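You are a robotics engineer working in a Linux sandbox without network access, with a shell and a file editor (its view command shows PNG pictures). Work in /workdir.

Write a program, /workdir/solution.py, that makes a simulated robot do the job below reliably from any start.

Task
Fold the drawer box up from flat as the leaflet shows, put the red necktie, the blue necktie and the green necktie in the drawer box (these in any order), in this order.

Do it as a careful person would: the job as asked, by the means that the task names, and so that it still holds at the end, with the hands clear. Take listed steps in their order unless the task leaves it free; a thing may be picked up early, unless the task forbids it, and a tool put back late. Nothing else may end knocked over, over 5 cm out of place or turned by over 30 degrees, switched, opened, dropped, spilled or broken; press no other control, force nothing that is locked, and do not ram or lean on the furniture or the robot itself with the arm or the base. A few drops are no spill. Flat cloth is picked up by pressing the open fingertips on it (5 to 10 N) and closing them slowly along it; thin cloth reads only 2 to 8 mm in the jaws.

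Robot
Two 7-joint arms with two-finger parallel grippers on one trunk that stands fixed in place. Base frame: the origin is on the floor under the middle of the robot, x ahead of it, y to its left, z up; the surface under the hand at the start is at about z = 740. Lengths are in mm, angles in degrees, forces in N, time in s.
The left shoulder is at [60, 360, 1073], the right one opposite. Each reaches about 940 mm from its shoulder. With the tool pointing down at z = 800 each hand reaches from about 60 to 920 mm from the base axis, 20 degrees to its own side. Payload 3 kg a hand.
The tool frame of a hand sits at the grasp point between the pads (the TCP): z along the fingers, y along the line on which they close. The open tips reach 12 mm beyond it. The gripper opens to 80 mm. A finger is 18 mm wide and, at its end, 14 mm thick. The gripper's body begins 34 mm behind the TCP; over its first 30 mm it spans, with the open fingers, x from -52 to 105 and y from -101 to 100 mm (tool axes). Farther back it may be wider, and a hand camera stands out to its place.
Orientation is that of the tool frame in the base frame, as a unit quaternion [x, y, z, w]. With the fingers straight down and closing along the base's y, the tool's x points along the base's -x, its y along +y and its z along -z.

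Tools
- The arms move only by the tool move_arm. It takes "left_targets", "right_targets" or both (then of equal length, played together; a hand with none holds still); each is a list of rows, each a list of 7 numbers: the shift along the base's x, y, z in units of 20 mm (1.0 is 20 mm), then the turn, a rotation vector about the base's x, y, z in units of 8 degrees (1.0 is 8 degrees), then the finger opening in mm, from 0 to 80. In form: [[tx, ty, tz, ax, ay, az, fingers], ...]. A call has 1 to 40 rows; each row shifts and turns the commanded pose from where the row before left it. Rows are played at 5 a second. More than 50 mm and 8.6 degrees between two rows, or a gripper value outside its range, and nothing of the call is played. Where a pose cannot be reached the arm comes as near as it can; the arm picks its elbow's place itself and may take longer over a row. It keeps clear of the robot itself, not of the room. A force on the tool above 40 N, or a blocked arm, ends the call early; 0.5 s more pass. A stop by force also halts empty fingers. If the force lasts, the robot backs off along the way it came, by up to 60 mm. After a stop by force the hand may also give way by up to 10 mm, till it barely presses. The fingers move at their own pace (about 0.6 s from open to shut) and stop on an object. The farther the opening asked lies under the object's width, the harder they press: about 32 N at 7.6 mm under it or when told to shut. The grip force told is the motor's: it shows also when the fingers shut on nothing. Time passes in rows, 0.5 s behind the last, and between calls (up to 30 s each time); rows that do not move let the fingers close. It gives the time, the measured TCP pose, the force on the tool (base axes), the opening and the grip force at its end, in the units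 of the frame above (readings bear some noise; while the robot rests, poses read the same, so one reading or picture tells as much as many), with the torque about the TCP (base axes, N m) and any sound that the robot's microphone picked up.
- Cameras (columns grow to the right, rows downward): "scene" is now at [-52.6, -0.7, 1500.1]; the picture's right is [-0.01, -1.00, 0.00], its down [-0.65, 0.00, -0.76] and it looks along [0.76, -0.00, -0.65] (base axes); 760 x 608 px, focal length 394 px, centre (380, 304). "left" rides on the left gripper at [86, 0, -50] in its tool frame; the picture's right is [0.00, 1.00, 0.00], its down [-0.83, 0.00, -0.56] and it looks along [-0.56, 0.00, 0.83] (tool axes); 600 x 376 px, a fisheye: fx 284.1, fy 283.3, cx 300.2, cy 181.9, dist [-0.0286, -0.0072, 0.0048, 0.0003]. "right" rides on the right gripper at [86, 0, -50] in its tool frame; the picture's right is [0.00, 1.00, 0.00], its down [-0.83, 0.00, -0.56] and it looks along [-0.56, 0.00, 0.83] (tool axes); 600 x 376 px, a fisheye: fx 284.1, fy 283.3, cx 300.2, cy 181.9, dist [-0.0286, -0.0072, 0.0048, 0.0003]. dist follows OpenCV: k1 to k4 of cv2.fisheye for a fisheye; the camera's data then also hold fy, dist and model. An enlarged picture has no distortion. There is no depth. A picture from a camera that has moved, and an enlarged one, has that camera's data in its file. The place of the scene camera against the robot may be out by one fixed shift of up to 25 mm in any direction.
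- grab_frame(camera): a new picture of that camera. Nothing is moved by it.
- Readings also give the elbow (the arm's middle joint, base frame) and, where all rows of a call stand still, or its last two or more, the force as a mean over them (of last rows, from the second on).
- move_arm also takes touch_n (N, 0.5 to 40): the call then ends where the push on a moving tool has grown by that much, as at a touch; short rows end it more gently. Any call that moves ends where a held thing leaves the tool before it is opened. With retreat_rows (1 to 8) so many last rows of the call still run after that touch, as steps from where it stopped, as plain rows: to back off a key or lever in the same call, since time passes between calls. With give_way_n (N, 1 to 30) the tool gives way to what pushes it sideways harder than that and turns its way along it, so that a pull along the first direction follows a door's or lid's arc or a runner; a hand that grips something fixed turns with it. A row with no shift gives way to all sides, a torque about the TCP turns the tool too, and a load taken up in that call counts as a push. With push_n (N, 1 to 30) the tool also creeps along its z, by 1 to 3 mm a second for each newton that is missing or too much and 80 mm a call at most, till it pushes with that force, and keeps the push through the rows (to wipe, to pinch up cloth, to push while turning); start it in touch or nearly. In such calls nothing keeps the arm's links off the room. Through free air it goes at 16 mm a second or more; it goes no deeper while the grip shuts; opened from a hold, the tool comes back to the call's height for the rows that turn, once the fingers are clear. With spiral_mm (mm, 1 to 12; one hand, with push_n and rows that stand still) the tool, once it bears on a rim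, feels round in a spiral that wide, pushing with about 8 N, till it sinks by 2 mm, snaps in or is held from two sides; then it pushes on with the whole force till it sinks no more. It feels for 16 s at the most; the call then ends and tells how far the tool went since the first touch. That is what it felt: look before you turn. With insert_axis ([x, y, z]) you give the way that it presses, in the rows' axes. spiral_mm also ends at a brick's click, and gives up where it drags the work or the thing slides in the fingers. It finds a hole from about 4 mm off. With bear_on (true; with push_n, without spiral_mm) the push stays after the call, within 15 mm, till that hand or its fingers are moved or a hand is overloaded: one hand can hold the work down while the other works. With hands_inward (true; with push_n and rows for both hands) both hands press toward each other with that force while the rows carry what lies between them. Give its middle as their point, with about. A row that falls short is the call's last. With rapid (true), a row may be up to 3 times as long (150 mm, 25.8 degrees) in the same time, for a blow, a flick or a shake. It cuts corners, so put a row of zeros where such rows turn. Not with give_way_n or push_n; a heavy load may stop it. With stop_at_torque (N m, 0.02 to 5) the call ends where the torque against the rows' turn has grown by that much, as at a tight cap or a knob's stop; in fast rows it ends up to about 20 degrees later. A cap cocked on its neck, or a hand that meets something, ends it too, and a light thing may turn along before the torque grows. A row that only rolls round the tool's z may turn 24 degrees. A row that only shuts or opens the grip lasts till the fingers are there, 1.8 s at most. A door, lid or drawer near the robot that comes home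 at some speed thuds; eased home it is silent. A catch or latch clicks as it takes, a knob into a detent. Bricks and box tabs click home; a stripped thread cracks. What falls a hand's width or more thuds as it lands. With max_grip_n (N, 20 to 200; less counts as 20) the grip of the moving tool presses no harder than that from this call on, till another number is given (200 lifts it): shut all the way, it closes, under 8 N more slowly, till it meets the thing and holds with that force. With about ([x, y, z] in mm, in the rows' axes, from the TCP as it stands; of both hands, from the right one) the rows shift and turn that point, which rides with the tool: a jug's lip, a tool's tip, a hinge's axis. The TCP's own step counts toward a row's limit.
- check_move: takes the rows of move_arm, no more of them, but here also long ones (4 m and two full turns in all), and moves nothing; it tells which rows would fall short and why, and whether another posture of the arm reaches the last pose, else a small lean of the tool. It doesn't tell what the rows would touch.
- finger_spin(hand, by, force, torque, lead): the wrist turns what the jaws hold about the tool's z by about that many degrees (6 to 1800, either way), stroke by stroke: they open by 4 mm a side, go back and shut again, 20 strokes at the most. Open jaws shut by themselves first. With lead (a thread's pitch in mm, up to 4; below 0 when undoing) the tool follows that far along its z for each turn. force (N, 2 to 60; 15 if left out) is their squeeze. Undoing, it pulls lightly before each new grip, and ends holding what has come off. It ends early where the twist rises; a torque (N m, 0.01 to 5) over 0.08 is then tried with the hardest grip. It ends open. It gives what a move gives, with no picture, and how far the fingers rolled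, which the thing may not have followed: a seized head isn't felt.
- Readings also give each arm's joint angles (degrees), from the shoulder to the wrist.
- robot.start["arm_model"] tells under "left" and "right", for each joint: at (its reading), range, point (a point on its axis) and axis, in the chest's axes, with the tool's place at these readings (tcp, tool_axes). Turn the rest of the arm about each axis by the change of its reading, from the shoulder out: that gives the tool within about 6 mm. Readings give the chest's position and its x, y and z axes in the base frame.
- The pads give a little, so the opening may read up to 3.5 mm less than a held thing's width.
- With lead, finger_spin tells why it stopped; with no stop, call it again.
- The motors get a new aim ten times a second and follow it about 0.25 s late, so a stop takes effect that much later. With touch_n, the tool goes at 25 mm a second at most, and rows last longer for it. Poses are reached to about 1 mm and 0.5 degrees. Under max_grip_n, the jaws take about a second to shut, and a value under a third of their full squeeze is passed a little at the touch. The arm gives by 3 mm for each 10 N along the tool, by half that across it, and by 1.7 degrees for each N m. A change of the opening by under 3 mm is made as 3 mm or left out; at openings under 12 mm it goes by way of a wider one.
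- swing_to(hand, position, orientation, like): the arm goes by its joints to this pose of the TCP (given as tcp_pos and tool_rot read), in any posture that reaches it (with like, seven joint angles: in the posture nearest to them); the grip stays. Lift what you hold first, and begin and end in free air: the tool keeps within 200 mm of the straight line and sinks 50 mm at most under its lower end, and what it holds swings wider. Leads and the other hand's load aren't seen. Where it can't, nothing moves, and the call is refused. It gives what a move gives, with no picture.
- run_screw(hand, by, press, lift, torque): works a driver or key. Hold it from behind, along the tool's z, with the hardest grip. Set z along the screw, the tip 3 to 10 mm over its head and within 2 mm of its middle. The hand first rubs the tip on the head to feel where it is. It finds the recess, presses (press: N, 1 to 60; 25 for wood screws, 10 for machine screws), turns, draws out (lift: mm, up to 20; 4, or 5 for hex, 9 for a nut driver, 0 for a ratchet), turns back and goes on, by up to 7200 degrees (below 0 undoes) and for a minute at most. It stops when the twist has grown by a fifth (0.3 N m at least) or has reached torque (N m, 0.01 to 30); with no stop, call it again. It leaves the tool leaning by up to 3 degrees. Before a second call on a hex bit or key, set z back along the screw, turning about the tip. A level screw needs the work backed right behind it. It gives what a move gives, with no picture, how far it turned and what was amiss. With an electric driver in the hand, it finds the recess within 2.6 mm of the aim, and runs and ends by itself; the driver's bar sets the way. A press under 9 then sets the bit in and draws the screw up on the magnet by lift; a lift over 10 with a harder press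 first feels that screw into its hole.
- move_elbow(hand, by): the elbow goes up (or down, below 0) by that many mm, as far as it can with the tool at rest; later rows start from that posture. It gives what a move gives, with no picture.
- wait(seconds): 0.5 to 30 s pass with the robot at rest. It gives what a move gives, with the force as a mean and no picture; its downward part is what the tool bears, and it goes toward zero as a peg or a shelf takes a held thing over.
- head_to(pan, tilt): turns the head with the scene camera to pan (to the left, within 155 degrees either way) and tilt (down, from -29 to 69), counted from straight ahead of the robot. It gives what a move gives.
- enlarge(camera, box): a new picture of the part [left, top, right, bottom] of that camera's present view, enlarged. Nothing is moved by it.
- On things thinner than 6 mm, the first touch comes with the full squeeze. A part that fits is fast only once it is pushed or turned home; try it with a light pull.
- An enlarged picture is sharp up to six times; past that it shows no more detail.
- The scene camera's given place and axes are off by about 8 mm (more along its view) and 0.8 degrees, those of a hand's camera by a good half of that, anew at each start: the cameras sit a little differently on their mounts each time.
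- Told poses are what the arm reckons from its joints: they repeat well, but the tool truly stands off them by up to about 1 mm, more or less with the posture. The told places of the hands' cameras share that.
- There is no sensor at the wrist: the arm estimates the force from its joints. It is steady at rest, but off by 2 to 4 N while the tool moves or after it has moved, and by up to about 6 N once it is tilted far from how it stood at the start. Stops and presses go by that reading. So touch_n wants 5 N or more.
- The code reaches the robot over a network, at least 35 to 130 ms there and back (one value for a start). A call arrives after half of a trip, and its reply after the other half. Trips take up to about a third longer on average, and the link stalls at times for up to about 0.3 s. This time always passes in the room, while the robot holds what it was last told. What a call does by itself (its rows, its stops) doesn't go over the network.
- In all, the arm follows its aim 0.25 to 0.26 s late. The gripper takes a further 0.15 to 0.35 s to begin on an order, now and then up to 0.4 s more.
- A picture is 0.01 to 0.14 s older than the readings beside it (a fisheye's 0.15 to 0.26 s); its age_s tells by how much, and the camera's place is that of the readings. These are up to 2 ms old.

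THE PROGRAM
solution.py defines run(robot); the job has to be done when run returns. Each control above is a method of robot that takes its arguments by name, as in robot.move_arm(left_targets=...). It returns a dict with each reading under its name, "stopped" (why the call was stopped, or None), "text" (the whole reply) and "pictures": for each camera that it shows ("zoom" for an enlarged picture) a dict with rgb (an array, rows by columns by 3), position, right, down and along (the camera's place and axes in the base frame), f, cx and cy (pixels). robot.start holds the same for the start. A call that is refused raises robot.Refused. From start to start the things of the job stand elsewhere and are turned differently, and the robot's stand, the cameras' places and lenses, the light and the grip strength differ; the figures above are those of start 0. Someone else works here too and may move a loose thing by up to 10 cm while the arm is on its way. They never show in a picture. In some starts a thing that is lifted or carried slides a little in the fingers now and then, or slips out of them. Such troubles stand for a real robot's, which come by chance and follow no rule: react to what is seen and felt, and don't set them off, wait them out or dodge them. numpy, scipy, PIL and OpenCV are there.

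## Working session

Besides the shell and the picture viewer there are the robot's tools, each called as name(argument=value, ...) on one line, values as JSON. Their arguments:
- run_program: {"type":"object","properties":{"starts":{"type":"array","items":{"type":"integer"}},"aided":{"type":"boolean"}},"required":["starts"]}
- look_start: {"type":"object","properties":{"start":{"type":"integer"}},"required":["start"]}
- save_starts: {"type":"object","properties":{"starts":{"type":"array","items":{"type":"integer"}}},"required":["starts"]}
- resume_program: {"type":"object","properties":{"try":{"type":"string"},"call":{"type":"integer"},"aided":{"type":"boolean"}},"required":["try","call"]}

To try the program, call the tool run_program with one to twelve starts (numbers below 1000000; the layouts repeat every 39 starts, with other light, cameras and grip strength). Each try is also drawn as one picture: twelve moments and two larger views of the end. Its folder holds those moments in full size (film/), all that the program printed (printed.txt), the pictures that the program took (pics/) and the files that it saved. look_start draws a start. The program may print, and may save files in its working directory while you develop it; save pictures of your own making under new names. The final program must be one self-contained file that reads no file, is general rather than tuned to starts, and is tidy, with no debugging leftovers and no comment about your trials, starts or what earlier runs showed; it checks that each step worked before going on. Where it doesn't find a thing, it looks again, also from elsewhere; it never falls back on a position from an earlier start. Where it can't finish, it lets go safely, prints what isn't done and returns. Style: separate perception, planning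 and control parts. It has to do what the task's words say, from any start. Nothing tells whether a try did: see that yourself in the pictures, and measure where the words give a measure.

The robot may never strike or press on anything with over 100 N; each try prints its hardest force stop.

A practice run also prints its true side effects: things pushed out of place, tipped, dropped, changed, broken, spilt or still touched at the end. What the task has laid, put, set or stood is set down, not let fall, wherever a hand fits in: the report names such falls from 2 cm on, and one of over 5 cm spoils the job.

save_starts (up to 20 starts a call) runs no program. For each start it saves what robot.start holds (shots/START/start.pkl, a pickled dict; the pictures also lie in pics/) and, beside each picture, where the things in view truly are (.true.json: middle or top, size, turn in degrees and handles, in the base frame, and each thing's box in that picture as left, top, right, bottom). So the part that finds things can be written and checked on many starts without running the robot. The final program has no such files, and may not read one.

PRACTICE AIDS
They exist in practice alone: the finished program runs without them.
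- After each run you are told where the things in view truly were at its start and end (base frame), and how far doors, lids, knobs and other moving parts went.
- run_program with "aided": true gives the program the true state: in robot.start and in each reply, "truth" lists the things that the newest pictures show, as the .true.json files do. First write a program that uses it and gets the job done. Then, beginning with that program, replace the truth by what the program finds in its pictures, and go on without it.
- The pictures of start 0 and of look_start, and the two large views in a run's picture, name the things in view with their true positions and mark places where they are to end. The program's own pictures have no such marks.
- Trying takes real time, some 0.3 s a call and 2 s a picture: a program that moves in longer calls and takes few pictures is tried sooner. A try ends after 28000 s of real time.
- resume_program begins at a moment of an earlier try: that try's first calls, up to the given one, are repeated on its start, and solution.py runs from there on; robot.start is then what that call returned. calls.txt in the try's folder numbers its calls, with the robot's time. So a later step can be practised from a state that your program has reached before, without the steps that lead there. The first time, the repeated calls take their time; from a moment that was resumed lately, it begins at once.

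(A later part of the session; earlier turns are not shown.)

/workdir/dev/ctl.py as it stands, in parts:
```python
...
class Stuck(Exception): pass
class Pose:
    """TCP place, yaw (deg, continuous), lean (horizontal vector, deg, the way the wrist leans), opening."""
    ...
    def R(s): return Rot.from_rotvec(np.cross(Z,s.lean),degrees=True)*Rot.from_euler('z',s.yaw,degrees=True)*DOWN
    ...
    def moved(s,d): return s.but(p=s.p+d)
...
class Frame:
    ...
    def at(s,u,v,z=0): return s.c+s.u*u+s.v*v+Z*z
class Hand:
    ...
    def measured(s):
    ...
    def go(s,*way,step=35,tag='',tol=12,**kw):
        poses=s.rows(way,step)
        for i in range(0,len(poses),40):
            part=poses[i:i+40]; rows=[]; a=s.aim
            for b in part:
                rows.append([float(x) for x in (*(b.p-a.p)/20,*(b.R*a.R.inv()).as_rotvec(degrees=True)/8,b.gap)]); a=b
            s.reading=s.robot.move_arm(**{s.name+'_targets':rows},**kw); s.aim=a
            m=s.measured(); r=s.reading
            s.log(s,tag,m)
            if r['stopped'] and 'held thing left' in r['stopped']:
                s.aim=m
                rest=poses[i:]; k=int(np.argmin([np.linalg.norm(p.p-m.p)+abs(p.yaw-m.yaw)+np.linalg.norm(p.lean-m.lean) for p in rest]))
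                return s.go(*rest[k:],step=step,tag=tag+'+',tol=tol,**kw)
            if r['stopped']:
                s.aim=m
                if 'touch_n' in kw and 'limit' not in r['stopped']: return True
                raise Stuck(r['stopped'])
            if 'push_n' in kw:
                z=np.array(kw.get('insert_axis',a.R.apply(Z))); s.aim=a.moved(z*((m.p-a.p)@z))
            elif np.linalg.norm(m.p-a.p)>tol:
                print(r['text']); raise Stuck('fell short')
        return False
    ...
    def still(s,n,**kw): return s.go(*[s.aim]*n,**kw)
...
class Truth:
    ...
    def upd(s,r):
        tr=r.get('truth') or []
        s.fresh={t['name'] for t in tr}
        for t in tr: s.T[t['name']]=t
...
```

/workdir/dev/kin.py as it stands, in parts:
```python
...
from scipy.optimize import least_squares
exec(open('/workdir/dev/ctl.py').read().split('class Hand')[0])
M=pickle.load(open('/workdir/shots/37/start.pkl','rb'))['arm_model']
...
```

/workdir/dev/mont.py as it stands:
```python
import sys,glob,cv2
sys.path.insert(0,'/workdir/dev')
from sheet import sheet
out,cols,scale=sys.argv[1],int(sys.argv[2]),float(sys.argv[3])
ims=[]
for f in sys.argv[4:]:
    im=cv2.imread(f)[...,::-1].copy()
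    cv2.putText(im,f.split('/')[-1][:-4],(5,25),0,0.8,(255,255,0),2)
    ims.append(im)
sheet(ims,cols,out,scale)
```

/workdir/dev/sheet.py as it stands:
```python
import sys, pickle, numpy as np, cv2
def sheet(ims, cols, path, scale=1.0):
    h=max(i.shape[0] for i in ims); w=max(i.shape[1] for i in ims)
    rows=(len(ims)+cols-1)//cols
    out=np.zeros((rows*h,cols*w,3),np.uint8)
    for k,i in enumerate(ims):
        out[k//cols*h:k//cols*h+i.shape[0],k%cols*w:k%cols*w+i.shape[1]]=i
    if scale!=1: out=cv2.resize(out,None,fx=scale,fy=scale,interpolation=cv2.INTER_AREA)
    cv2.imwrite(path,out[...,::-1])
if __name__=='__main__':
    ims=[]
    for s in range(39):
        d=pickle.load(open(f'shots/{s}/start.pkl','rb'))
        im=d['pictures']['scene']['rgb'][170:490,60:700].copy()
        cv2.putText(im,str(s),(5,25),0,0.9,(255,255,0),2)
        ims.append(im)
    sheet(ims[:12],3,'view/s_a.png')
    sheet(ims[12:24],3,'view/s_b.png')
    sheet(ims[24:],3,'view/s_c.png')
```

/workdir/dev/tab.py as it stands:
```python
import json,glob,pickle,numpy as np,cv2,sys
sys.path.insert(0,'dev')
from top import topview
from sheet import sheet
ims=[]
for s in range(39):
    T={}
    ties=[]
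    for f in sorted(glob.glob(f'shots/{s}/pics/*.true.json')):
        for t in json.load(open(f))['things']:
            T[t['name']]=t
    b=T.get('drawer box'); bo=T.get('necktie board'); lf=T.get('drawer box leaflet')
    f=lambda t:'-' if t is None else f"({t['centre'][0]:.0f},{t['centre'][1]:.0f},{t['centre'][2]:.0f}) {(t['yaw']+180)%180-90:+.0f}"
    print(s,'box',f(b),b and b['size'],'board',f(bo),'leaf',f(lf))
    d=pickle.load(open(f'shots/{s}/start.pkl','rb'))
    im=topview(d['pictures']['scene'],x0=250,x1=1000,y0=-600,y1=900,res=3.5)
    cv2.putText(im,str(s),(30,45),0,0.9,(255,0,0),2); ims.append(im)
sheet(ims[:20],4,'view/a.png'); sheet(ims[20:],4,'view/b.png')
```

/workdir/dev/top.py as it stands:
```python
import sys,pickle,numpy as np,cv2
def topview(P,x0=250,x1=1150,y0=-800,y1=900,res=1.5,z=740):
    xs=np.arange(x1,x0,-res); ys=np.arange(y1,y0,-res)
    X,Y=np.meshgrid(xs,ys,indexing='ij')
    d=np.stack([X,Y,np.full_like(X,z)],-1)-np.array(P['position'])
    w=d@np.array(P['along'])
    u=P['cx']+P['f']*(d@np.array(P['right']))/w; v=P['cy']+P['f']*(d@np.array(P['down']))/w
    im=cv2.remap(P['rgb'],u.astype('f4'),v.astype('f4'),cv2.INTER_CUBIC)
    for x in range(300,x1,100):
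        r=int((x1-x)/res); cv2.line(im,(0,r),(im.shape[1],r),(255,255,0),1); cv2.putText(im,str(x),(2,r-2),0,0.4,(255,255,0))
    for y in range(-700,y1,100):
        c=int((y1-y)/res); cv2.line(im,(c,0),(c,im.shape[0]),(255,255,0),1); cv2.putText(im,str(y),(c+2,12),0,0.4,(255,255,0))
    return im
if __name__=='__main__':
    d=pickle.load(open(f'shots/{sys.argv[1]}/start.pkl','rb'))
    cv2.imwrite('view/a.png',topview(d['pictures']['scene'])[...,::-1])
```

resume_program(try="043_start37", call=197, aided=true)

```text
start 37: the program ran to its end; ended at 529 s after 74 calls; force stops 0; side effects: none; picture: runs/045_start37/film.png
truly, at the start (base frame, mm): drawer box middle [597.0, 146.0, 741.0], turned -87.0 degrees; necktie middle [628.0, -219.0, 776.0], turned -173.0 degrees; drawer box inside top [601.0, 146.0, 743.0], turned -87.0 degrees; necktie middle [537.0, -230.0, 776.0], turned -103.0 degrees; necktie middle [446.0, -240.0, 776.0], turned -33.0 degrees; necktie board middle [537.0, -230.0, 744.0], turned 97.0 degrees; drawer box leaflet middle [876.0, 241.0, 873.0], turned -77.0 degrees; drawer box left back ear middle [691.0, 308.0, 741.0], turned to 0.0 degrees (shut 90.0, open 0.0); drawer box back wall middle [700.0, 151.0, 741.0], turned to 0.0 degrees (shut 90.0, open 0.0); drawer box left outer wall middle [589.0, 306.0, 741.0], turned to 0.0 degrees (shut 90.0, open 0.0); drawer box left wall top middle [587.0, 340.0, 741.0], turned to 0.0 degrees (shut 90.0, open 0.0); drawer box right inner wall middle [608.0, -83.0, 741.0], turned to 0.0 degrees (shut 90.0, open 0.0); drawer box right front ear middle [503.0, -16.0, 741.0], turned to 0.0 degrees (shut 90.0, open 0.0); drawer box left inner wall middle [586.0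, 375.0, 741.0], turned to 0.0 degrees (shut 90.0, open 0.0); drawer box right wall top middle [606.0, -49.0, 741.0], turned to 0.0 degrees (shut 90.0, open 0.0); drawer box left front ear middle [487.0, 298.0, 741.0], turned to 0.0 degrees (shut 90.0, open 0.0)
truly, at the end (base frame, mm): drawer box middle [480.0, 189.0, 741.0], turned 90.0 degrees; necktie middle [480.0, 260.0, 770.0], turned -173.0 degrees; drawer box inside top [476.0, 189.0, 743.0], turned 90.0 degrees; necktie middle [480.0, 189.0, 770.0], turned -103.0 degrees; necktie middle [481.0, 119.0, 770.0], turned -33.0 degrees; drawer box right wall top middle [481.0, 315.0, 805.0], turned to 90.2 degrees (shut 90.0, open 0.0); drawer box right outer wall middle [481.0, 318.0, 773.0], turned to 89.6 degrees (shut 90.0, open 0.0); drawer box right back ear middle [441.0, 315.0, 772.0], turned to 89.6 degrees (shut 90.0, open 0.0); drawer box right inner wall middle [481.0, 311.0, 773.0], turned to 89.1 degrees (shut 90.0, open 0.0); drawer box right front ear middle [520.0, 314.0, 772.0], turned to 89.6 degrees (shut 90.0, open 0.0); necktie board middle [537.0, -230.0, 744.0], turned 97.0 degrees
truly, parts that move: drawer box left back ear turns from 90 (shut) to 0 (open) degrees: 0 at the start, 0 to 89.6 on the way, 89.6 at the end; drawer box back wall turns from 90 (shut) to 0 (open) degrees: 0 at the start, 0 to 89 on the way, 89 at the end; drawer box left outer wall turns from 90 (shut) to 0 (open) degrees: 0 at the start, 0 to 89.6 on the way, 89.6 at the end; drawer box left wall top turns from 90 (shut) to 0 (open) degrees: 0 at the start, 0 to 90.2 on the way, 90.1 at the end; drawer box right inner wall turns from 90 (shut) to 0 (open) degrees: 0 at the start, 0 to 106.2 on the way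, 89.1 at the end; drawer box right front ear turns from 90 (shut) to 0 (open) degrees: 0 at the start, 0 to 90 on the way, 89.6 at the end; drawer box left inner wall turns from 90 (shut) to 0 (open) degrees: 0 at the start, 0 to 89.2 on the way, 89.2 at the end; drawer box right wall top turns from 90 (shut) to 0 (open) degrees: 0 at the start, 0 to 98.8 on the way, 90.2 at the end
 -0.2  1.3] g50.7/24 q3=1 oF[-1.3 -0.5 -1.7]| 480,189,741 y0 t0 bw89 fw89 lbe90 lfe90? liw89 low90 lwt90 rbe90 rfe90 riw89 row90 rwt90  
[506] r jaws 68 [479.4 190.  784.9] e[-0.6  1.  -1.1] F[-1.2  0.1 -2.1] g67.7/0 q3=1 oF[-1.2 -0.5 -1.4]| 480,189,741 y0 t0 bw89 fw89 lbe90 lfe90? liw89 low90 lwt90 rbe90 rfe90 riw89 row90 rwt90  
[508] r up [480.  189.4 938.8] e[ 0.   0.4 -1.2] F[ 1.3  0.7 -1.3] g67.7/0 q3=2 oF[-0.9 -1.1 -2.2]| 480,189,741 y0 t0 bw89 fw89 lbe90 lfe90? liw89 low90 lwt90 rbe90 rfe90 riw89 row90 rwt90  
[512] r over [ 445.7 -239.8  852.5] e[-0.3  0.2 -0.5] F[ 0.1 -2.6  0.6] g79.9/0 q3=-12 oF[-1.8 -0.5 -1. ]| 480,189,741 y0 t0 bw89? fw89? lbe90? lfe90 liw89 low90 lwt90 rbe90 rfe90 riw89 row90 rwt90  
[513] r down [ 446.1 -238.8  792.4] e[ 0.1  1.2 -0.6] F[-1.  -1.1 -0.1] g79.9/0 q3=-10 oF[-2.1  1.9  0. ]| 480,189,741 y0 t0 bw89? fw89? lbe90? lfe90 liw89 low90 lwt90 rbe90 rfe90 riw89 row90 rwt90  
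[515] r jaws 0 [ 445.5 -239.5  792.4] e[-0.5  0.5 -0.6] F[-0.8 -0.2 -0.6] g51.1/24 q3=-10 oF[-1.9  1.9 -0.1]| 480,189,741 y0 t0 bw89? fw89? lbe90? lfe90 liw89 low90 lwt90 rbe90 rfe90 riw89 row90 rwt90  
[516] r lift [ 445.3 -239.1  867.4] e[-0.7  0.9 -0.6] F[-0.6 -0.6 -0.8] g51.1/24 q3=-17 oF[ 0.7  1.2 -1.4]| 480,189,741 y0 t0 bw89? fw89? lbe90? lfe90 liw89 low90 lwt90 rbe90 rfe90 riw89 row90 rwt90  
[519] r carry [480.1 119.4 866.7] e[ 0.1  0.4 -1.3] F[-1.  -1.6  0.2] g51.1/24 q3=-3 oF[-1.2  1.4 -3. ]| 480,189,741 y0 t0 bw89 fw89 lbe90? lfe90 liw89 low90 lwt90 rbe90 rfe90 riw89 row90 rwt90  
[521] r lower [479.6 120.  794. ] e[-0.4  1.  -1. ] F[-0.8 -1.8 -0.9] g51.1/24 q3=-3 oF[-1.   1.1 -2.1]| 480,189,741 y0 t0 bw89 fw89 lbe90? lfe90 liw89 low90 lwt90 rbe90 rfe90 riw89 row90 rwt90  
[522] r set [480.3 119.5 786.1] e[0.3 0.5 0.1] F[ 0.2 -2.5  3.7] g51.1/24 q3=-3 oF[-1.   1.1 -2.1]| 480,189,741 y0 t0 bw89 fw89 lbe90? lfe90 liw89 low90 lwt90 rbe90 rfe90 riw89 row90 rwt90  
[524] r jaws 68 [480.5 119.5 785. ] e[ 0.5  0.5 -1. ] F[ 0.7 -2.2  0.3] g68.1/0 q3=-3 oF[-1.   1.1 -2.1]| 480,189,741 y0 t0 bw89 fw89 lbe90? lfe90 liw89 low90 lwt90 rbe90 rfe90 riw89 row90 rwt90  
[525] r up [479.9 119.1 938.9] e[-0.1  0.1 -1.1] F[ 0.6 -1.6 -2.4] g68.1/0 q3=-3 oF[-0.2  0.5 -1.5]| 480,189,741 y0 t0 bw89 fw89 lbe90? lfe90 liw89 low90 lwt90 rbe90 rfe90 riw89 row90 rwt90  
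[529] r  [ 399.8 -450.2  998.5] e[-0.2 -0.2 -1.5] F[ 1.7 -1.5 -1.6] g79.9/0 q3=-33 oF[-0.7 -0.3  0.8]| 480,189,741 y0 t0 bw89? fw89? lbe90? lfe90? liw89? low90? lwt90? rbe90 rfe90 riw89 row90 rwt90
```

```bash
cd /workdir && head -22 runs/045_start37/printed.txt | cut -c1-210; ls runs/045_start37/pics; python dev/mont.py view/a.png 3 0.75 $(ls runs/045_start37/pics/*zoom*.png) $(ls runs/045_start37/pics/*right*.png | head -6)
```

```text
[425] l beside [480.2 447.6 798. ] e[-0.8 -0.2 -1.4] F[-1.5  2.7 -1. ] g59.9/0 q3=-35 oF[ 1.1 -1.4 -1.9]| 480,190,742 y0 t0 bw88 fw89 lfe90 liw89 low90 lwt90 rbe86 rfe87 row49  
[432] l over [480.2 309.1 819.6] e[-0.8  0.1 -0.1] F[ 0.6  6.9 -0.9] g59.9/0 q3=-30 oF[-1.2 -3.9 -0.3]| 481,188,742 y-1 t0 bw89 fw89 lfe90 liw89 low90 lwt90 rbe90 rfe90 riw13 row90 rwt43  
[438] l roll [480.6 308.7 782.2] e[-0.4 -1.5  0.2] F[ 0.  -0.9  1.7] g22.2/1 q3=-32 oF[ 0.4  0.2 -1.2]| 480,190,742 y0 t0 bw88 fw89 lfe90 liw89 low90 lwt90 rbe90 rfe90 riw61 row90 rwt99  
[439] l lean in [480.9 307.6 780.8] e[-0.1 -1.2  2.6] F[0.  0.1 7.9] g25.5/10 q3=-34 oF[ 0.4 -1.  -0.5]| 480,189,742 y0 t0 bw88 fw89 lfe90 liw89 low90 lwt90 rbe90 rfe90 riw62 row90 rwt98  
[441] l pinch [480.8 308.1 781. ] e[-0.2 -2.2  2.8] F[-0.2 -3.1  6.8] g24.1/20 q3=-33 oF[ 0.8  0.4 -0.7]| 480,190,741 y0 t0 bw88 fw89 lfe90 liw89 low90 lwt90 rbe90 rfe90 riw71 row90 rwt91  
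[442] l rock 0 [480.9 308.8 780.7] e[-0.1  0.7  0.7] F[-0.5  5.   1.3] g17.4/23 q3=-19 oF[-0.8 -5.9  2. ]| 480,188,742 y0 t0 bw88 fw89 lfe90 liw89 low90 lwt90 rbe90 rfe90 riw88 row90 rwt79  
[444] l rock 7 [481.  312.7 781.4] e[0.  0.8 0.4] F[1.  4.7 1.8] g12.9/21 q3=-9 oF[ 0.2 -6.1  1.9]| 480,188,742 y0 t0 bw89 fw89 lfe90 liw89 low90 lwt90 rbe90 rfe90 riw102 row90 rwt72  
[445] l rock 0 [480.1 313.3 781.1] e[-0.9 -0.4  1.1] F[-1.8  2.1  4. ] g12.2/20 q3=-18 oF[-0.4 -1.7 -2.1]| 480,190,742 y0 t0 bw89 fw89 lfe90 liw89 low90 lwt90 rbe90 rfe90 riw105 row90 rwt70  
[447] l rock -9 [480.9 313.5 780.4] e[-0.1 -0.2  1.4] F[-0.7  3.4  4.4] g11.5/24 q3=-33 oF[ 1.2 -2.2  0.3]| 480,189,741 y0 t0 bw88 fw89 lfe90 liw89 low90 lwt90 rbe90 rfe90 riw103 row90 rwt77  
[448] l rock 0 [480.7 314.6 780.1] e[-0.3  0.2  0.1] F[0.  0.9 1.1] g9.2/21 q3=-18 oF[ 0.1 -2.4  1.2]| 480,189,742 y0 t0 bw88 fw89 lfe90 liw89 low90 lwt90 rbe90 rfe90 riw105 row90 rwt75  
[449] l rock 7 [480.5 314.9 779.8] e[-0.5 -1.1 -0.7] F[-0.1 -1.4  0. ] g10.4/24 q3=-8 oF[ 1.2 -2.  -0.2]| 480,189,742 y0 t0 bw88 fw89 lfe90 liw89 low90 lwt90 rbe90 rfe90 riw106 row90 rwt74  
[450] l rock 0 [480.8 314.5 779.6] e[-0.2 -0.5 -0.4] F[-1.   0.8  0.5] g9.6/21 q3=-17 oF[ 0.3 -2.  -1.2]| 480,189,742 y0 t0 bw88 fw89 lfe90 liw89 low90 lwt90 rbe90 rfe90 riw100 row90 rwt80  heard: click, click 
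[452] l rock -9 [481.1 314.2 779.7] e[ 0.1 -0.8  0.5] F[ 0.2  0.2 -0.3] g11.1/24 q3=-31 oF[-1.5 -1.7 -0.1]| 480,190,742 y0 t0 bw89 fw89 lfe90 liw89 low90 lwt90 rbe90 rfe90 riw100 row90 rwt81  
[454] l open [480.7 314.3 779.3] e[-0.3 -0.3 -0.7] F[-0.1  0.1 -1.9] g24.1/0 q3=-16 oF[-1.8 -1.1  0.7]| 480,189,742 y0 t0 bw89 fw89 lfe90 liw89 low90 lwt90 rbe90 rfe90 riw98 row90 rwt81  
[455] l palm [480.5 314.2 773.1] e[-0.5 -0.4 -0.9] F[ 0.2 -1.5  0.8] g24.1/0 q3=-15 oF[-1.8 -1.2  0.7]| 480,189,742 y0 t0 bw89 fw89 lfe90 liw89 low90 lwt90 rbe90 rfe90 riw98 row90 rwt81  
[456] l press [480.9 313.8 772.9] e[-0.1 -0.8 -1.1] F[-2.3 -1.6  8.9] g24.1/0 q3=-15 oF[-1.3 -0.9  0.7]| 480,189,742 y0 t0 bw89 fw89 lfe90 liw89 low90 lwt90 rbe90 rfe90 riw98 row90 rwt81  
[458] l press [480.9 313.4 771.7] e[-0.1 -1.2 -1.2] F[-2.9  0.  21.8] g24.1/0 q3=-14 oF[ 0.  -0.5  0.4]| 480,189,742 y0 t0 bw89 fw89 lfe90 liw89 low90 lwt90 rbe90 rfe90 riw89 row90 rwt90  
[459] l off [480.1 313.9 823.6] e[-0.9 -0.8 -8.1] F[-1.5 -0.1 -4. ] g24.1/0 q3=-25 oF[ 0.6 -1.7  0.1]| 480,189,742 y0 t0 bw89 fw89 lfe90 liw89 low90 lwt90 rbe90 rfe90 riw89 row90 rwt90  
[460] r jaws 40 [407.   99.8 795.9] e[-0.2 -0.2  0.1] F[ 0.8 -1.7  0.7] g40.0/0 q3=5 oF[-1.5 -0.2 -3.8]| 480,189,741 y0 t0 bw89 fw89 lfe90 liw89 low90 lwt90 rbe90 rfe90 riw89 row90 rwt90  
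[461] r off [407.2  99.6 825.8] e[ 0.  -0.4  0. ] F[-0.9 -1.5 -0.6] g40.0/0 q3=6 oF[-0.3 -0.9 -2.1]| 480,189,741 y0 t0 bw89 fw89 lfe90 liw89 low90 lwt90 rbe90 rfe90 riw89 row90 rwt90  
[462] l up [480.7 313.9 869.5] e[ 0.6  0.  -0.5] F[ 0.   1.3 -2.8] g24.1/0 q3=-30 oF[ 0.1 -1.4  0. ]| 480,189,741 y0 t0 bw89 fw89 lfe90 liw89 low90 lwt90 rbe90 rfe90 riw89 row90 rwt90  
[463] l elbow [480.5 314.1 869.9] e[ 0.4  0.2 -0.1] F[-1.5 -0.2 -2.3] g24.1/0 q3=-30 oF[ 0.9 -1.   1.4]| 480,189,741 y0 t0 bw89 fw89 lfe90 liw89 low90 lwt90 rbe90 rfe90 riw89 row90 rwt90  
244_scene.json
244_scene.png
272_scene.json
272_scene.png
273_scene.json
273_scene.png
274_zoom.json
274_zoom.png
275_scene.json
275_scene.png
276_zoom.json
276_zoom.png
279_right.json
279_right.png
283_right.json
283_right.png
285_right.json
285_right.png
290_right.json
290_right.png
292_right.json
292_right.png
297_right.json
297_right.png
299_right.json
299_right.png
304_right.json
304_right.png
306_right.json
306_right.png
310_right.json
310_right.png
312_right.json
312_right.png
318_right.json
318_right.png
320_scene.json
320_scene.png
321_zoom.json
321_zoom.png
```

View /workdir/view/a.png

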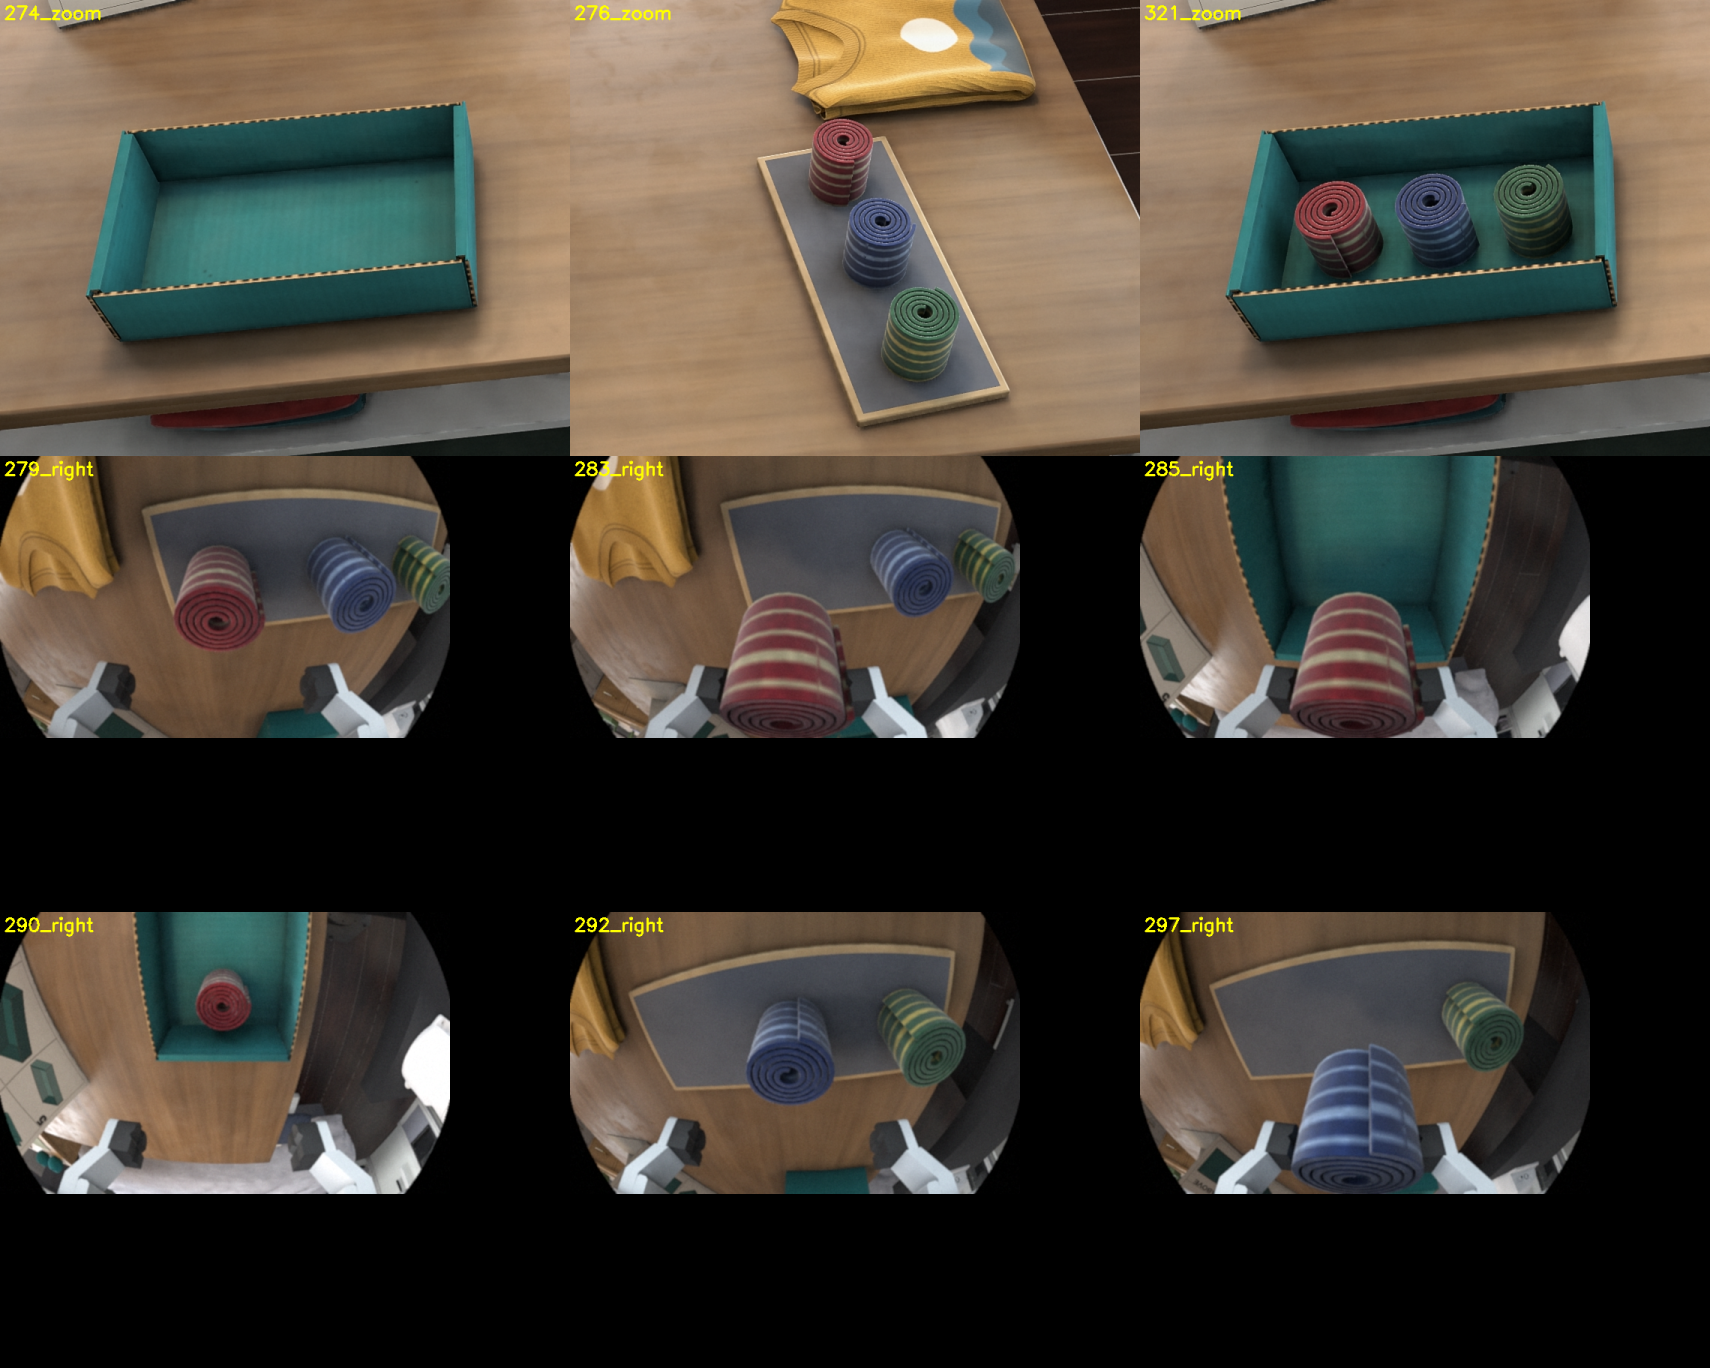

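```bash
cd /workdir && cp dev/job.py dev/job_v1.py && cp dev/ctl.py dev/ctl_v1.py && cat > dev/collect.py <<'EOF'
import pickle
def run(robot):
    eye=Truth(robot); log=lambda *a:None
    L=Hand(robot,'left',log); R=Hand(robot,'right',log); D={}
    def keep(k,r):
        eye.upd(r); D[k]={x:r[x] for x in r if x!='text'}; return list(r['pictures'].values())[0]
    def zoom(k,sc,pts):
        d=np.array(pts)-sc['position']; w=d@sc['along']; u=sc['cx']+sc['f']*(d@sc['right'])/w; v=sc['cy']+sc['f']*(d@sc['down'])/w
        keep(k,robot.enlarge(camera='scene',box=[int(u.min()),int(v.min()),int(u.max()),int(v.max())]))
    L.go(Pose([343,643,1020],0),step=45); R.go(Pose([343,-643,1020],0),step=45)
    robot.head_to(pan=5,tilt=50)
    sc=keep('scene',robot.grab_frame(camera='scene'))
    t=eye.T['drawer box']; b=Frame(*t['centre'][:2],t['yaw']%180-90)
    zoom('blank',sc,[b.at(u,v) for u in (-290,290) for v in (-165,165)])
    c=np.array(eye.T['necktie board']['centre'])
    zoom('ties',sc,[c+[u,v,0] for u in (-170,200) for v in (-170,170)])
    for k,(yaw,du,dv) in enumerate(((0,0,-130),(-90,-200,-20),(-180,-60,-10),(90,110,-20))):
        try:
            L.go(Pose(b.at(du,dv,290 if k!=2 else 310),b.yaw+yaw),step=45); L.still(2)
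            keep(f'left{k}',robot.grab_frame(camera='left'))
        except Stuck as e: L.aim=L.measured(); print('stuck',k)
    L.go(Pose([343,643,1040],0),step=45)
    for k,(dz,yaw) in enumerate(((200,90),(120,90))):
        try:
            R.go(Pose(c+[0,0,dz],yaw),step=45); R.still(2); keep(f'right{k}',robot.grab_frame(camera='right'))
        except Stuck as e: R.aim=R.measured(); print('stuck r',k)
    R.go(R.aim.moved(Z*100),Pose([343,-643,1020],0),step=45)
    D['T']=eye.T; pickle.dump(D,open('data.pkl','wb'))
    robot.head_to(pan=120,tilt=0)
EOF
python - <<'EOF'
s=open('/workdir/dev/ctl.py').read().replace("print(r['text']); raise Stuck('fell short')","raise Stuck('fell short '+str([r[k] for k in r if 'out of reach' in k]))")
open('/workdir/dev/ctl.py','w').write(s)
EOF
cat dev/ctl.py dev/collect.py > solution.py; python dev/tab.py
```

```text
0 box (639,278,741) +17 [256.0, 143.0, 3.0] board (628,-152,744) -23 leaf -
1 box (663,196,741) -17 [256.0, 143.0, 3.0] board (584,-202,744) -64 leaf (946,235,873) -1
2 box (693,310,741) -22 [256.0, 143.0, 3.0] board (673,-144,744) -51 leaf -
3 box (658,298,741) +13 [256.0, 143.0, 3.0] board (626,-145,744) +3 leaf -
4 box (707,253,741) -1 [256.0, 143.0, 3.0] board (703,-174,744) -57 leaf -
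5 box (698,373,741) -1 [256.0, 143.0, 3.0] board - leaf -
6 box (619,266,741) +1 [256.0, 143.0, 3.0] board (579,-194,744) +7 leaf -
7 box (603,176,741) +12 [256.0, 143.0, 3.0] board (548,-257,744) -89 leaf -
8 box (691,213,741) +12 [256.0, 143.0, 3.0] board (659,-279,744) +6 leaf -
9 box (724,208,741) -7 [256.0, 143.0, 3.0] board (655,-124,744) +3 leaf -
10 box (542,216,741) +5 [256.0, 143.0, 3.0] board (575,-233,744) +73 leaf -
11 box (706,303,741) -20 [256.0, 143.0, 3.0] board (679,-146,744) -74 leaf -
12 box (726,313,741) +19 [256.0, 143.0, 3.0] board (721,-120,744) -50 leaf -
13 box (604,362,741) +16 [256.0, 143.0, 3.0] board (570,-81,744) +10 leaf -
14 box (703,120,741) +1 [256.0, 143.0, 3.0] board (739,-314,744) +70 leaf -
15 box (704,213,741) +10 [256.0, 143.0, 3.0] board (644,-179,744) -54 leaf -
16 box (559,384,741) -2 [256.0, 143.0, 3.0] board (538,-90,744) -61 leaf -
17 box (623,260,741) -8 [256.0, 143.0, 3.0] board (603,-184,744) -41 leaf -
18 box (702,306,741) +15 [256.0, 143.0, 3.0] board (698,-161,744) -7 leaf -
19 box (681,227,741) +8 [256.0, 143.0, 3.0] board (577,-220,744) -69 leaf -
20 box (646,211,741) -9 [256.0, 143.0, 3.0] board (679,-246,744) +62 leaf -
21 box (543,206,741) +3 [256.0, 143.0, 3.0] board (561,-242,744) -75 leaf -
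22 box (550,138,741) -14 [256.0, 143.0, 3.0] board (555,-236,744) +12 leaf -
23 box (543,139,741) -32 [256.0, 143.0, 3.0] board (525,-235,744) +72 leaf (856,241,873) +6
24 box (708,341,741) -4 [256.0, 143.0, 3.0] board - leaf -
25 box (613,362,741) -3 [256.0, 143.0, 3.0] board (577,-104,744) +75 leaf -
26 box (669,128,741) -34 [256.0, 143.0, 3.0] board (635,-304,744) +16 leaf -
27 box (641,282,741) +16 [256.0, 143.0, 3.0] board (600,-100,744) +0 leaf -
28 box (589,200,741) -17 [256.0, 143.0, 3.0] board (585,-258,744) +61 leaf (895,257,873) +18
29 box (644,349,741) -35 [256.0, 143.0, 3.0] board (661,-92,744) +46 leaf -
30 box (657,259,741) -8 [256.0, 143.0, 3.0] board (639,-168,744) +38 leaf -
31 box (613,390,741) -3 [256.0, 143.0, 3.0] board (620,-98,744) +49 leaf -
32 box (594,266,741) -31 [256.0, 143.0, 3.0] board (536,-174,744) +59 leaf -
33 box (599,168,741) -8 [256.0, 143.0, 3.0] board (543,-273,744) -31 leaf -
34 box (655,303,741) -9 [256.0, 143.0, 3.0] board (660,-163,744) +87 leaf -
35 box (598,282,741) -34 [256.0, 143.0, 3.0] board (568,-166,744) +36 leaf -
36 box (714,327,741) +9 [256.0, 143.0, 3.0] board (708,-88,744) -79 leaf -
37 box (597,146,741) +3 [256.0, 143.0, 3.0] board (537,-230,744) +7 leaf (876,241,873) +13
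38 box (712,377,741) +16 [256.0, 143.0, 3.0] board - leaf -
```

run_program(starts=[23,12,38,29], aided=true)

```text
start 23: the program ran to its end; ended at 45 s after 27 calls; force stops 0; side effects: none; picture: runs/046_start23/film.png
truly, at the start (base frame, mm): drawer box middle [543.0, 139.0, 741.0], turned -122.0 degrees; necktie middle [553.0, -148.0, 776.0], turned -108.0 degrees; drawer box inside top [546.0, 137.0, 743.0], turned -122.0 degrees; necktie middle [525.0, -235.0, 776.0], turned -38.0 degrees; necktie middle [496.0, -322.0, 776.0], turned 32.0 degrees; drawer box front wall middle [456.0, 194.0, 741.0], turned to 0.0 degrees (shut 90.0, open 0.0); drawer box left outer wall middle [629.0, 274.0, 741.0], turned to 0.0 degrees (shut 90.0, open 0.0); drawer box left front ear middle [541.0, 326.0, 741.0], turned to 0.0 degrees (shut 90.0, open 0.0); drawer box left wall top middle [647.0, 303.0, 741.0], turned to 0.0 degrees (shut 90.0, open 0.0); drawer box back wall middle [630.0, 84.0, 741.0], turned to 0.0 degrees (shut 90.0, open 0.0); necktie board middle [525.0, -235.0, 744.0], turned 162.0 degrees; drawer box left inner wall middle [666.0, 332.0, 741.0], turned to 0.0 degrees (shut 90.0, open 0.0); drawer box left back ear middle [713.0, 217.0, 741.0], turned to 0.0 degrees (shut 90.0, open 0.0); drawer box leaflet middle [856.0, 241.0, 873.0], turned -84.0 degrees; drawer box right outer wall middle [457.0, 4.0, 741.0], turned to 0.0 degrees (shut 90.0, open 0.0); drawer box right front ear middle [373.0, 61.0, 741.0], turned to 0.0 degrees (shut 90.0, open 0.0)
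truly, at the end (base frame, mm): drawer box middle [543.0, 139.0, 741.0], turned -122.0 degrees; necktie middle [553.0, -148.0, 776.0], turned -108.0 degrees; drawer box inside top [546.0, 137.0, 743.0], turned -122.0 degrees; necktie middle [525.0, -235.0, 776.0], turned -38.0 degrees; necktie middle [496.0, -322.0, 776.0], turned 32.0 degrees
truly, parts that move: drawer box front wall turns from 90 (shut) to 0 (open) degrees: 0 at the start, 0 to 0 on the way, 0 at the end; drawer box left outer wall turns from 90 (shut) to 0 (open) degrees: 0 at the start, 0 to 0 on the way, 0 at the end; drawer box left front ear turns from 90 (shut) to 0 (open) degrees: 0 at the start, 0 to 0 on the way, 0 at the end; drawer box left wall top turns from 90 (shut) to 0 (open) degrees: 0 at the start, 0 to 0 on the way, 0 at the end; drawer box back wall turns from 90 (shut) to 0 (open) degrees: 0 at the start, 0 to 0 on the way, 0 at the end; drawer box left inner wall turns from 90 (shut) to 0 (open) degrees: 0 at the start, 0 to 0 on the way, 0 at the end; drawer box left back ear turns from 90 (shut) to 0 (open) degrees: 0 at the start, 0 to 0 on the way, 0 at the end; drawer box right outer wall turns from 90 (shut) to 0 (open) degrees: 0 at the start, 0 to 0 on the way, 0 at the end

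start 12: the program ran to its end; ended at 48 s after 27 calls; force stops 0; side effects: none; picture: runs/046_start12/film.png
truly, at the start (base frame, mm): drawer box middle [726.0, 313.0, 741.0], turned -71.0 degrees; necktie middle [780.0, -190.0, 776.0], turned 130.0 degrees; drawer box inside top [729.0, 314.0, 743.0], turned -71.0 degrees; necktie middle [721.0, -120.0, 776.0], turned -160.0 degrees; necktie middle [663.0, -49.0, 776.0], turned -90.0 degrees; necktie board middle [721.0, -120.0, 744.0], turned 40.0 degrees; drawer box front wall middle [628.0, 279.0, 741.0], turned to 0.0 degrees (shut 90.0, open 0.0); drawer box left front ear middle [578.0, 428.0, 741.0], turned to 0.0 degrees (shut 90.0, open 0.0); drawer box right front ear middle [681.0, 131.0, 741.0], turned to 0.0 degrees (shut 90.0, open 0.0); drawer box left outer wall middle [673.0, 464.0, 741.0], turned to 0.0 degrees (shut 90.0, open 0.0); drawer box left wall top middle [662.0, 497.0, 741.0], turned to 0.0 degrees (shut 90.0, open 0.0); drawer box right inner wall middle [801.0, 96.0, 741.0], turned to 0.0 degrees (shut 90.0, open 0.0); drawer box left inner wall middle [651.0, 529.0, 741.0], turned to 0.0 degrees (shut 90.0, open 0.0); drawer box right wall top middle [789.0, 128.0, 741.0], turned to 0.0 degrees (shut 90.0, open 0.0); drawer box right outer wall middle [778.0, 161.0, 741.0], turned to 0.0 degrees (shut 90.0, open 0.0); small yellow t-shirt middle [956.0, -173.0, 751.0], its own corners (two of the hem, then the upper outer ends) [[928.0, -65.0, 754.0], [1004.0, -65.0, 748.0], [1023.0, -143.0, 749.0], [891.0, -145.0, 751.0]], the middle of its top edge [951.0, -63.0, 750.0], 27% lying open
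truly, at the end (base frame, mm): drawer box middle [726.0, 313.0, 741.0], turned -71.0 degrees; necktie middle [780.0, -190.0, 776.0], turned 130.0 degrees; drawer box inside top [729.0, 314.0, 743.0], turned -71.0 degrees; necktie middle [721.0, -120.0, 776.0], turned -160.0 degrees; necktie middle [663.0, -49.0, 776.0], turned -90.0 degrees; drawer box left front ear middle [578.0, 428.0, 741.0], turned to 0.0 degrees (shut 90.0, open 0.0); drawer box left inner wall middle [651.0, 529.0, 741.0], turned to 0.0 degrees (shut 90.0, open 0.0)
truly, parts that move: drawer box front wall turns from 90 (shut) to 0 (open) degrees: 0 at the start, 0 to 0 on the way, 0 at the end; drawer box left front ear turns from 90 (shut) to 0 (open) degrees: 0 at the start, 0 to 0 on the way, 0 at the end; drawer box right front ear turns from 90 (shut) to 0 (open) degrees: 0 at the start, 0 to 0 on the way, 0 at the end; drawer box left outer wall turns from 90 (shut) to 0 (open) degrees: 0 at the start, 0 to 0 on the way, 0 at the end; drawer box left wall top turns from 90 (shut) to 0 (open) degrees: 0 at the start, 0 to 0 on the way, 0 at the end; drawer box right inner wall turns from 90 (shut) to 0 (open) degrees: 0 at the start, 0 to 0 on the way, 0 at the end; drawer box left inner wall turns from 90 (shut) to 0 (open) degrees: 0 at the start, 0 to 0 on the way, 0 at the end; drawer box right wall top turns from 90 (shut) to 0 (open) degrees: 0 at the start, 0 to 0 on the way, 0 at the end

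start 38: the program crashed; ended at 5 s after 5 calls; force stops 0; side effects: none; picture: runs/046_start38/film.png
truly, at the start (base frame, mm): drawer box middle [712.0, 377.0, 741.0], turned -74.0 degrees; necktie middle [611.0, -47.0, 776.0], turned 1.0 degrees; drawer box inside top [715.0, 378.0, 743.0], turned -74.0 degrees; necktie middle [703.0, -45.0, 776.0], turned 71.0 degrees; necktie middle [795.0, -43.0, 776.0], turned 141.0 degrees; drawer box front wall middle [612.0, 350.0, 741.0], turned to 0.0 degrees (shut 90.0, open 0.0); drawer box left front ear middle [571.0, 501.0, 741.0], turned to 0.0 degrees (shut 90.0, open 0.0); drawer box right front ear middle [656.0, 198.0, 741.0], turned to 0.0 degrees (shut 90.0, open 0.0); drawer box left outer wall middle [669.0, 531.0, 741.0], turned to 0.0 degrees (shut 90.0, open 0.0); drawer box left wall top middle [659.0, 565.0, 741.0], turned to 0.0 degrees (shut 90.0, open 0.0); drawer box left inner wall middle [650.0, 598.0, 741.0], turned to 0.0 degrees (shut 90.0, open 0.0); drawer box right outer wall middle [754.0, 223.0, 741.0], turned to 0.0 degrees (shut 90.0, open 0.0); drawer box right wall top middle [764.0, 190.0, 741.0], turned to 0.0 degrees (shut 90.0, open 0.0); drawer box back wall middle [811.0, 405.0, 741.0], turned to 0.0 degrees (shut 90.0, open 0.0); small folded red t-shirt middle [670.0, 408.0, 611.0], turned -89.0 degrees
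truly, at the end (base frame, mm): drawer box middle [712.0, 377.0, 741.0], turned -74.0 degrees; necktie middle [611.0, -47.0, 776.0], turned 1.0 degrees; drawer box inside top [715.0, 378.0, 743.0], turned -74.0 degrees; necktie middle [703.0, -45.0, 776.0], turned 71.0 degrees; necktie middle [795.0, -43.0, 776.0], turned 141.0 degrees; drawer box left front ear middle [571.0, 501.0, 741.0], turned to 0.0 degrees (shut 90.0, open 0.0); drawer box left inner wall middle [650.0, 598.0, 741.0], turned to 0.0 degrees (shut 90.0, open 0.0); drawer box left wall top middle [659.0, 565.0, 741.0], turned to 0.0 degrees (shut 90.0, open 0.0); drawer box left outer wall middle [669.0, 531.0, 741.0], turned to 0.0 degrees (shut 90.0, open 0.0)
truly, parts that move: drawer box front wall turns from 90 (shut) to 0 (open) degrees: 0 at the start, 0 to 0 on the way, 0 at the end; drawer box left front ear turns from 90 (shut) to 0 (open) degrees: 0 at the start, 0 to 0 on the way, 0 at the end; drawer box right front ear turns from 90 (shut) to 0 (open) degrees: 0 at the start, 0 to 0 on the way, 0 at the end; drawer box left outer wall turns from 90 (shut) to 0 (open) degrees: 0 at the start, 0 to 0 on the way, 0 at the end; drawer box left wall top turns from 90 (shut) to 0 (open) degrees: 0 at the start, 0 to 0 on the way, 0 at the end; drawer box left inner wall turns from 90 (shut) to 0 (open) degrees: 0 at the start, 0 to 0 on the way, 0 at the end; drawer box right outer wall turns from 90 (shut) to 0 (open) degrees: 0 at the start, 0 to 0 on the way, 0 at the end; drawer box right wall top turns from 90 (shut) to 0 (open) degrees: 0 at the start, 0 to 0 on the way, 0 at the end
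Traceback (most recent call last):
  File "solution.py", line 116, in run
    c=np.array(eye.T['necktie board']['centre'])
               ~~~~~^^^^^^^^^^^^^^^^^
KeyError: 'necktie board'

start 29: the program ran to its end; ended at 44 s after 27 calls; force stops 0; side effects: none; picture: runs/046_start29/film.png
truly, at the start (base frame, mm): drawer box middle [644.0, 349.0, 741.0], turned 55.0 degrees; necktie middle [597.0, -159.0, 776.0], turned 46.0 degrees; drawer box inside top [640.0, 351.0, 743.0], turned 55.0 degrees; necktie middle [661.0, -92.0, 776.0], turned 116.0 degrees; necktie middle [724.0, -26.0, 776.0], turned -174.0 degrees; drawer box left back ear middle [470.0, 279.0, 741.0], turned to 0.0 degrees (shut 90.0, open 0.0); drawer box back wall middle [559.0, 408.0, 741.0], turned to 0.0 degrees (shut 90.0, open 0.0); drawer box left outer wall middle [551.0, 218.0, 741.0], turned to 0.0 degrees (shut 90.0, open 0.0); drawer box left wall top middle [531.0, 190.0, 741.0], turned to 0.0 degrees (shut 90.0, open 0.0); drawer box left inner wall middle [512.0, 162.0, 741.0], turned to 0.0 degrees (shut 90.0, open 0.0); drawer box left front ear middle [636.0, 162.0, 741.0], turned to 0.0 degrees (shut 90.0, open 0.0); drawer box right back ear middle [651.0, 536.0, 741.0], turned to 0.0 degrees (shut 90.0, open 0.0); drawer box front wall middle [728.0, 290.0, 741.0], turned to 0.0 degrees (shut 90.0, open 0.0); drawer box right outer wall middle [736.0, 480.0, 741.0], turned to 0.0 degrees (shut 90.0, open 0.0); necktie board middle [661.0, -92.0, 744.0], turned -44.0 degrees; small folded red t-shirt middle [620.0, 408.0, 611.0], turned -89.0 degrees
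truly, at the end (base frame, mm): drawer box middle [644.0, 349.0, 741.0], turned 55.0 degrees; necktie middle [597.0, -159.0, 776.0], turned 46.0 degrees; drawer box inside top [640.0, 351.0, 743.0], turned 55.0 degrees; necktie middle [661.0, -92.0, 776.0], turned 116.0 degrees; necktie middle [724.0, -26.0, 776.0], turned -174.0 degrees; drawer box back wall middle [559.0, 408.0, 741.0], turned to 0.0 degrees (shut 90.0, open 0.0); drawer box right back ear middle [651.0, 536.0, 741.0], turned to 0.0 degrees (shut 90.0, open 0.0)
truly, parts that move: drawer box left back ear turns from 90 (shut) to 0 (open) degrees: 0 at the start, 0 to 0 on the way, 0 at the end; drawer box back wall turns from 90 (shut) to 0 (open) degrees: 0 at the start, 0 to 0 on the way, 0 at the end; drawer box left outer wall turns from 90 (shut) to 0 (open) degrees: 0 at the start, 0 to 0 on the way, 0 at the end; drawer box left wall top turns from 90 (shut) to 0 (open) degrees: 0 at the start, 0 to 0 on the way, 0 at the end; drawer box left inner wall turns from 90 (shut) to 0 (open) degrees: 0 at the start, 0 to 0 on the way, 0 at the end; drawer box left front ear turns from 90 (shut) to 0 (open) degrees: 0 at the start, 0 to 0 on the way, 0 at the end; drawer box right back ear turns from 90 (shut) to 0 (open) degrees: 0 at the start, 0 to 0 on the way, 0 at the end; drawer box front wall turns from 90 (shut) to 0 (open) degrees: 0 at the start, 0 to 0 on the way, 0 at the end
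```

```bash
cd /workdir && cat runs/046_*/printed.txt | grep stuck; for s in 23 12 29; do ls runs/046_start$s/pics/*.png | xargs -n1 basename | tr '\n' ' '; echo; done; python dev/mont.py view/a.png 3 0.8 $(ls runs/046_start23/pics/*.png | grep -v '/000' | head -9)
```

```text
000_left.png 000_right.png 000_scene.png 005_scene.png 006_zoom.png 007_zoom.png 010_left.png 014_left.png 018_left.png 022_left.png 027_right.png 031_right.png 
000_left.png 000_right.png 000_scene.png 005_scene.png 006_zoom.png 007_zoom.png 011_left.png 014_left.png 018_left.png 022_left.png 027_right.png 031_right.png 
000_left.png 000_right.png 000_scene.png 005_scene.png 006_zoom.png 007_zoom.png 010_left.png 014_left.png 018_left.png 022_left.png 027_right.png 030_right.png 
```

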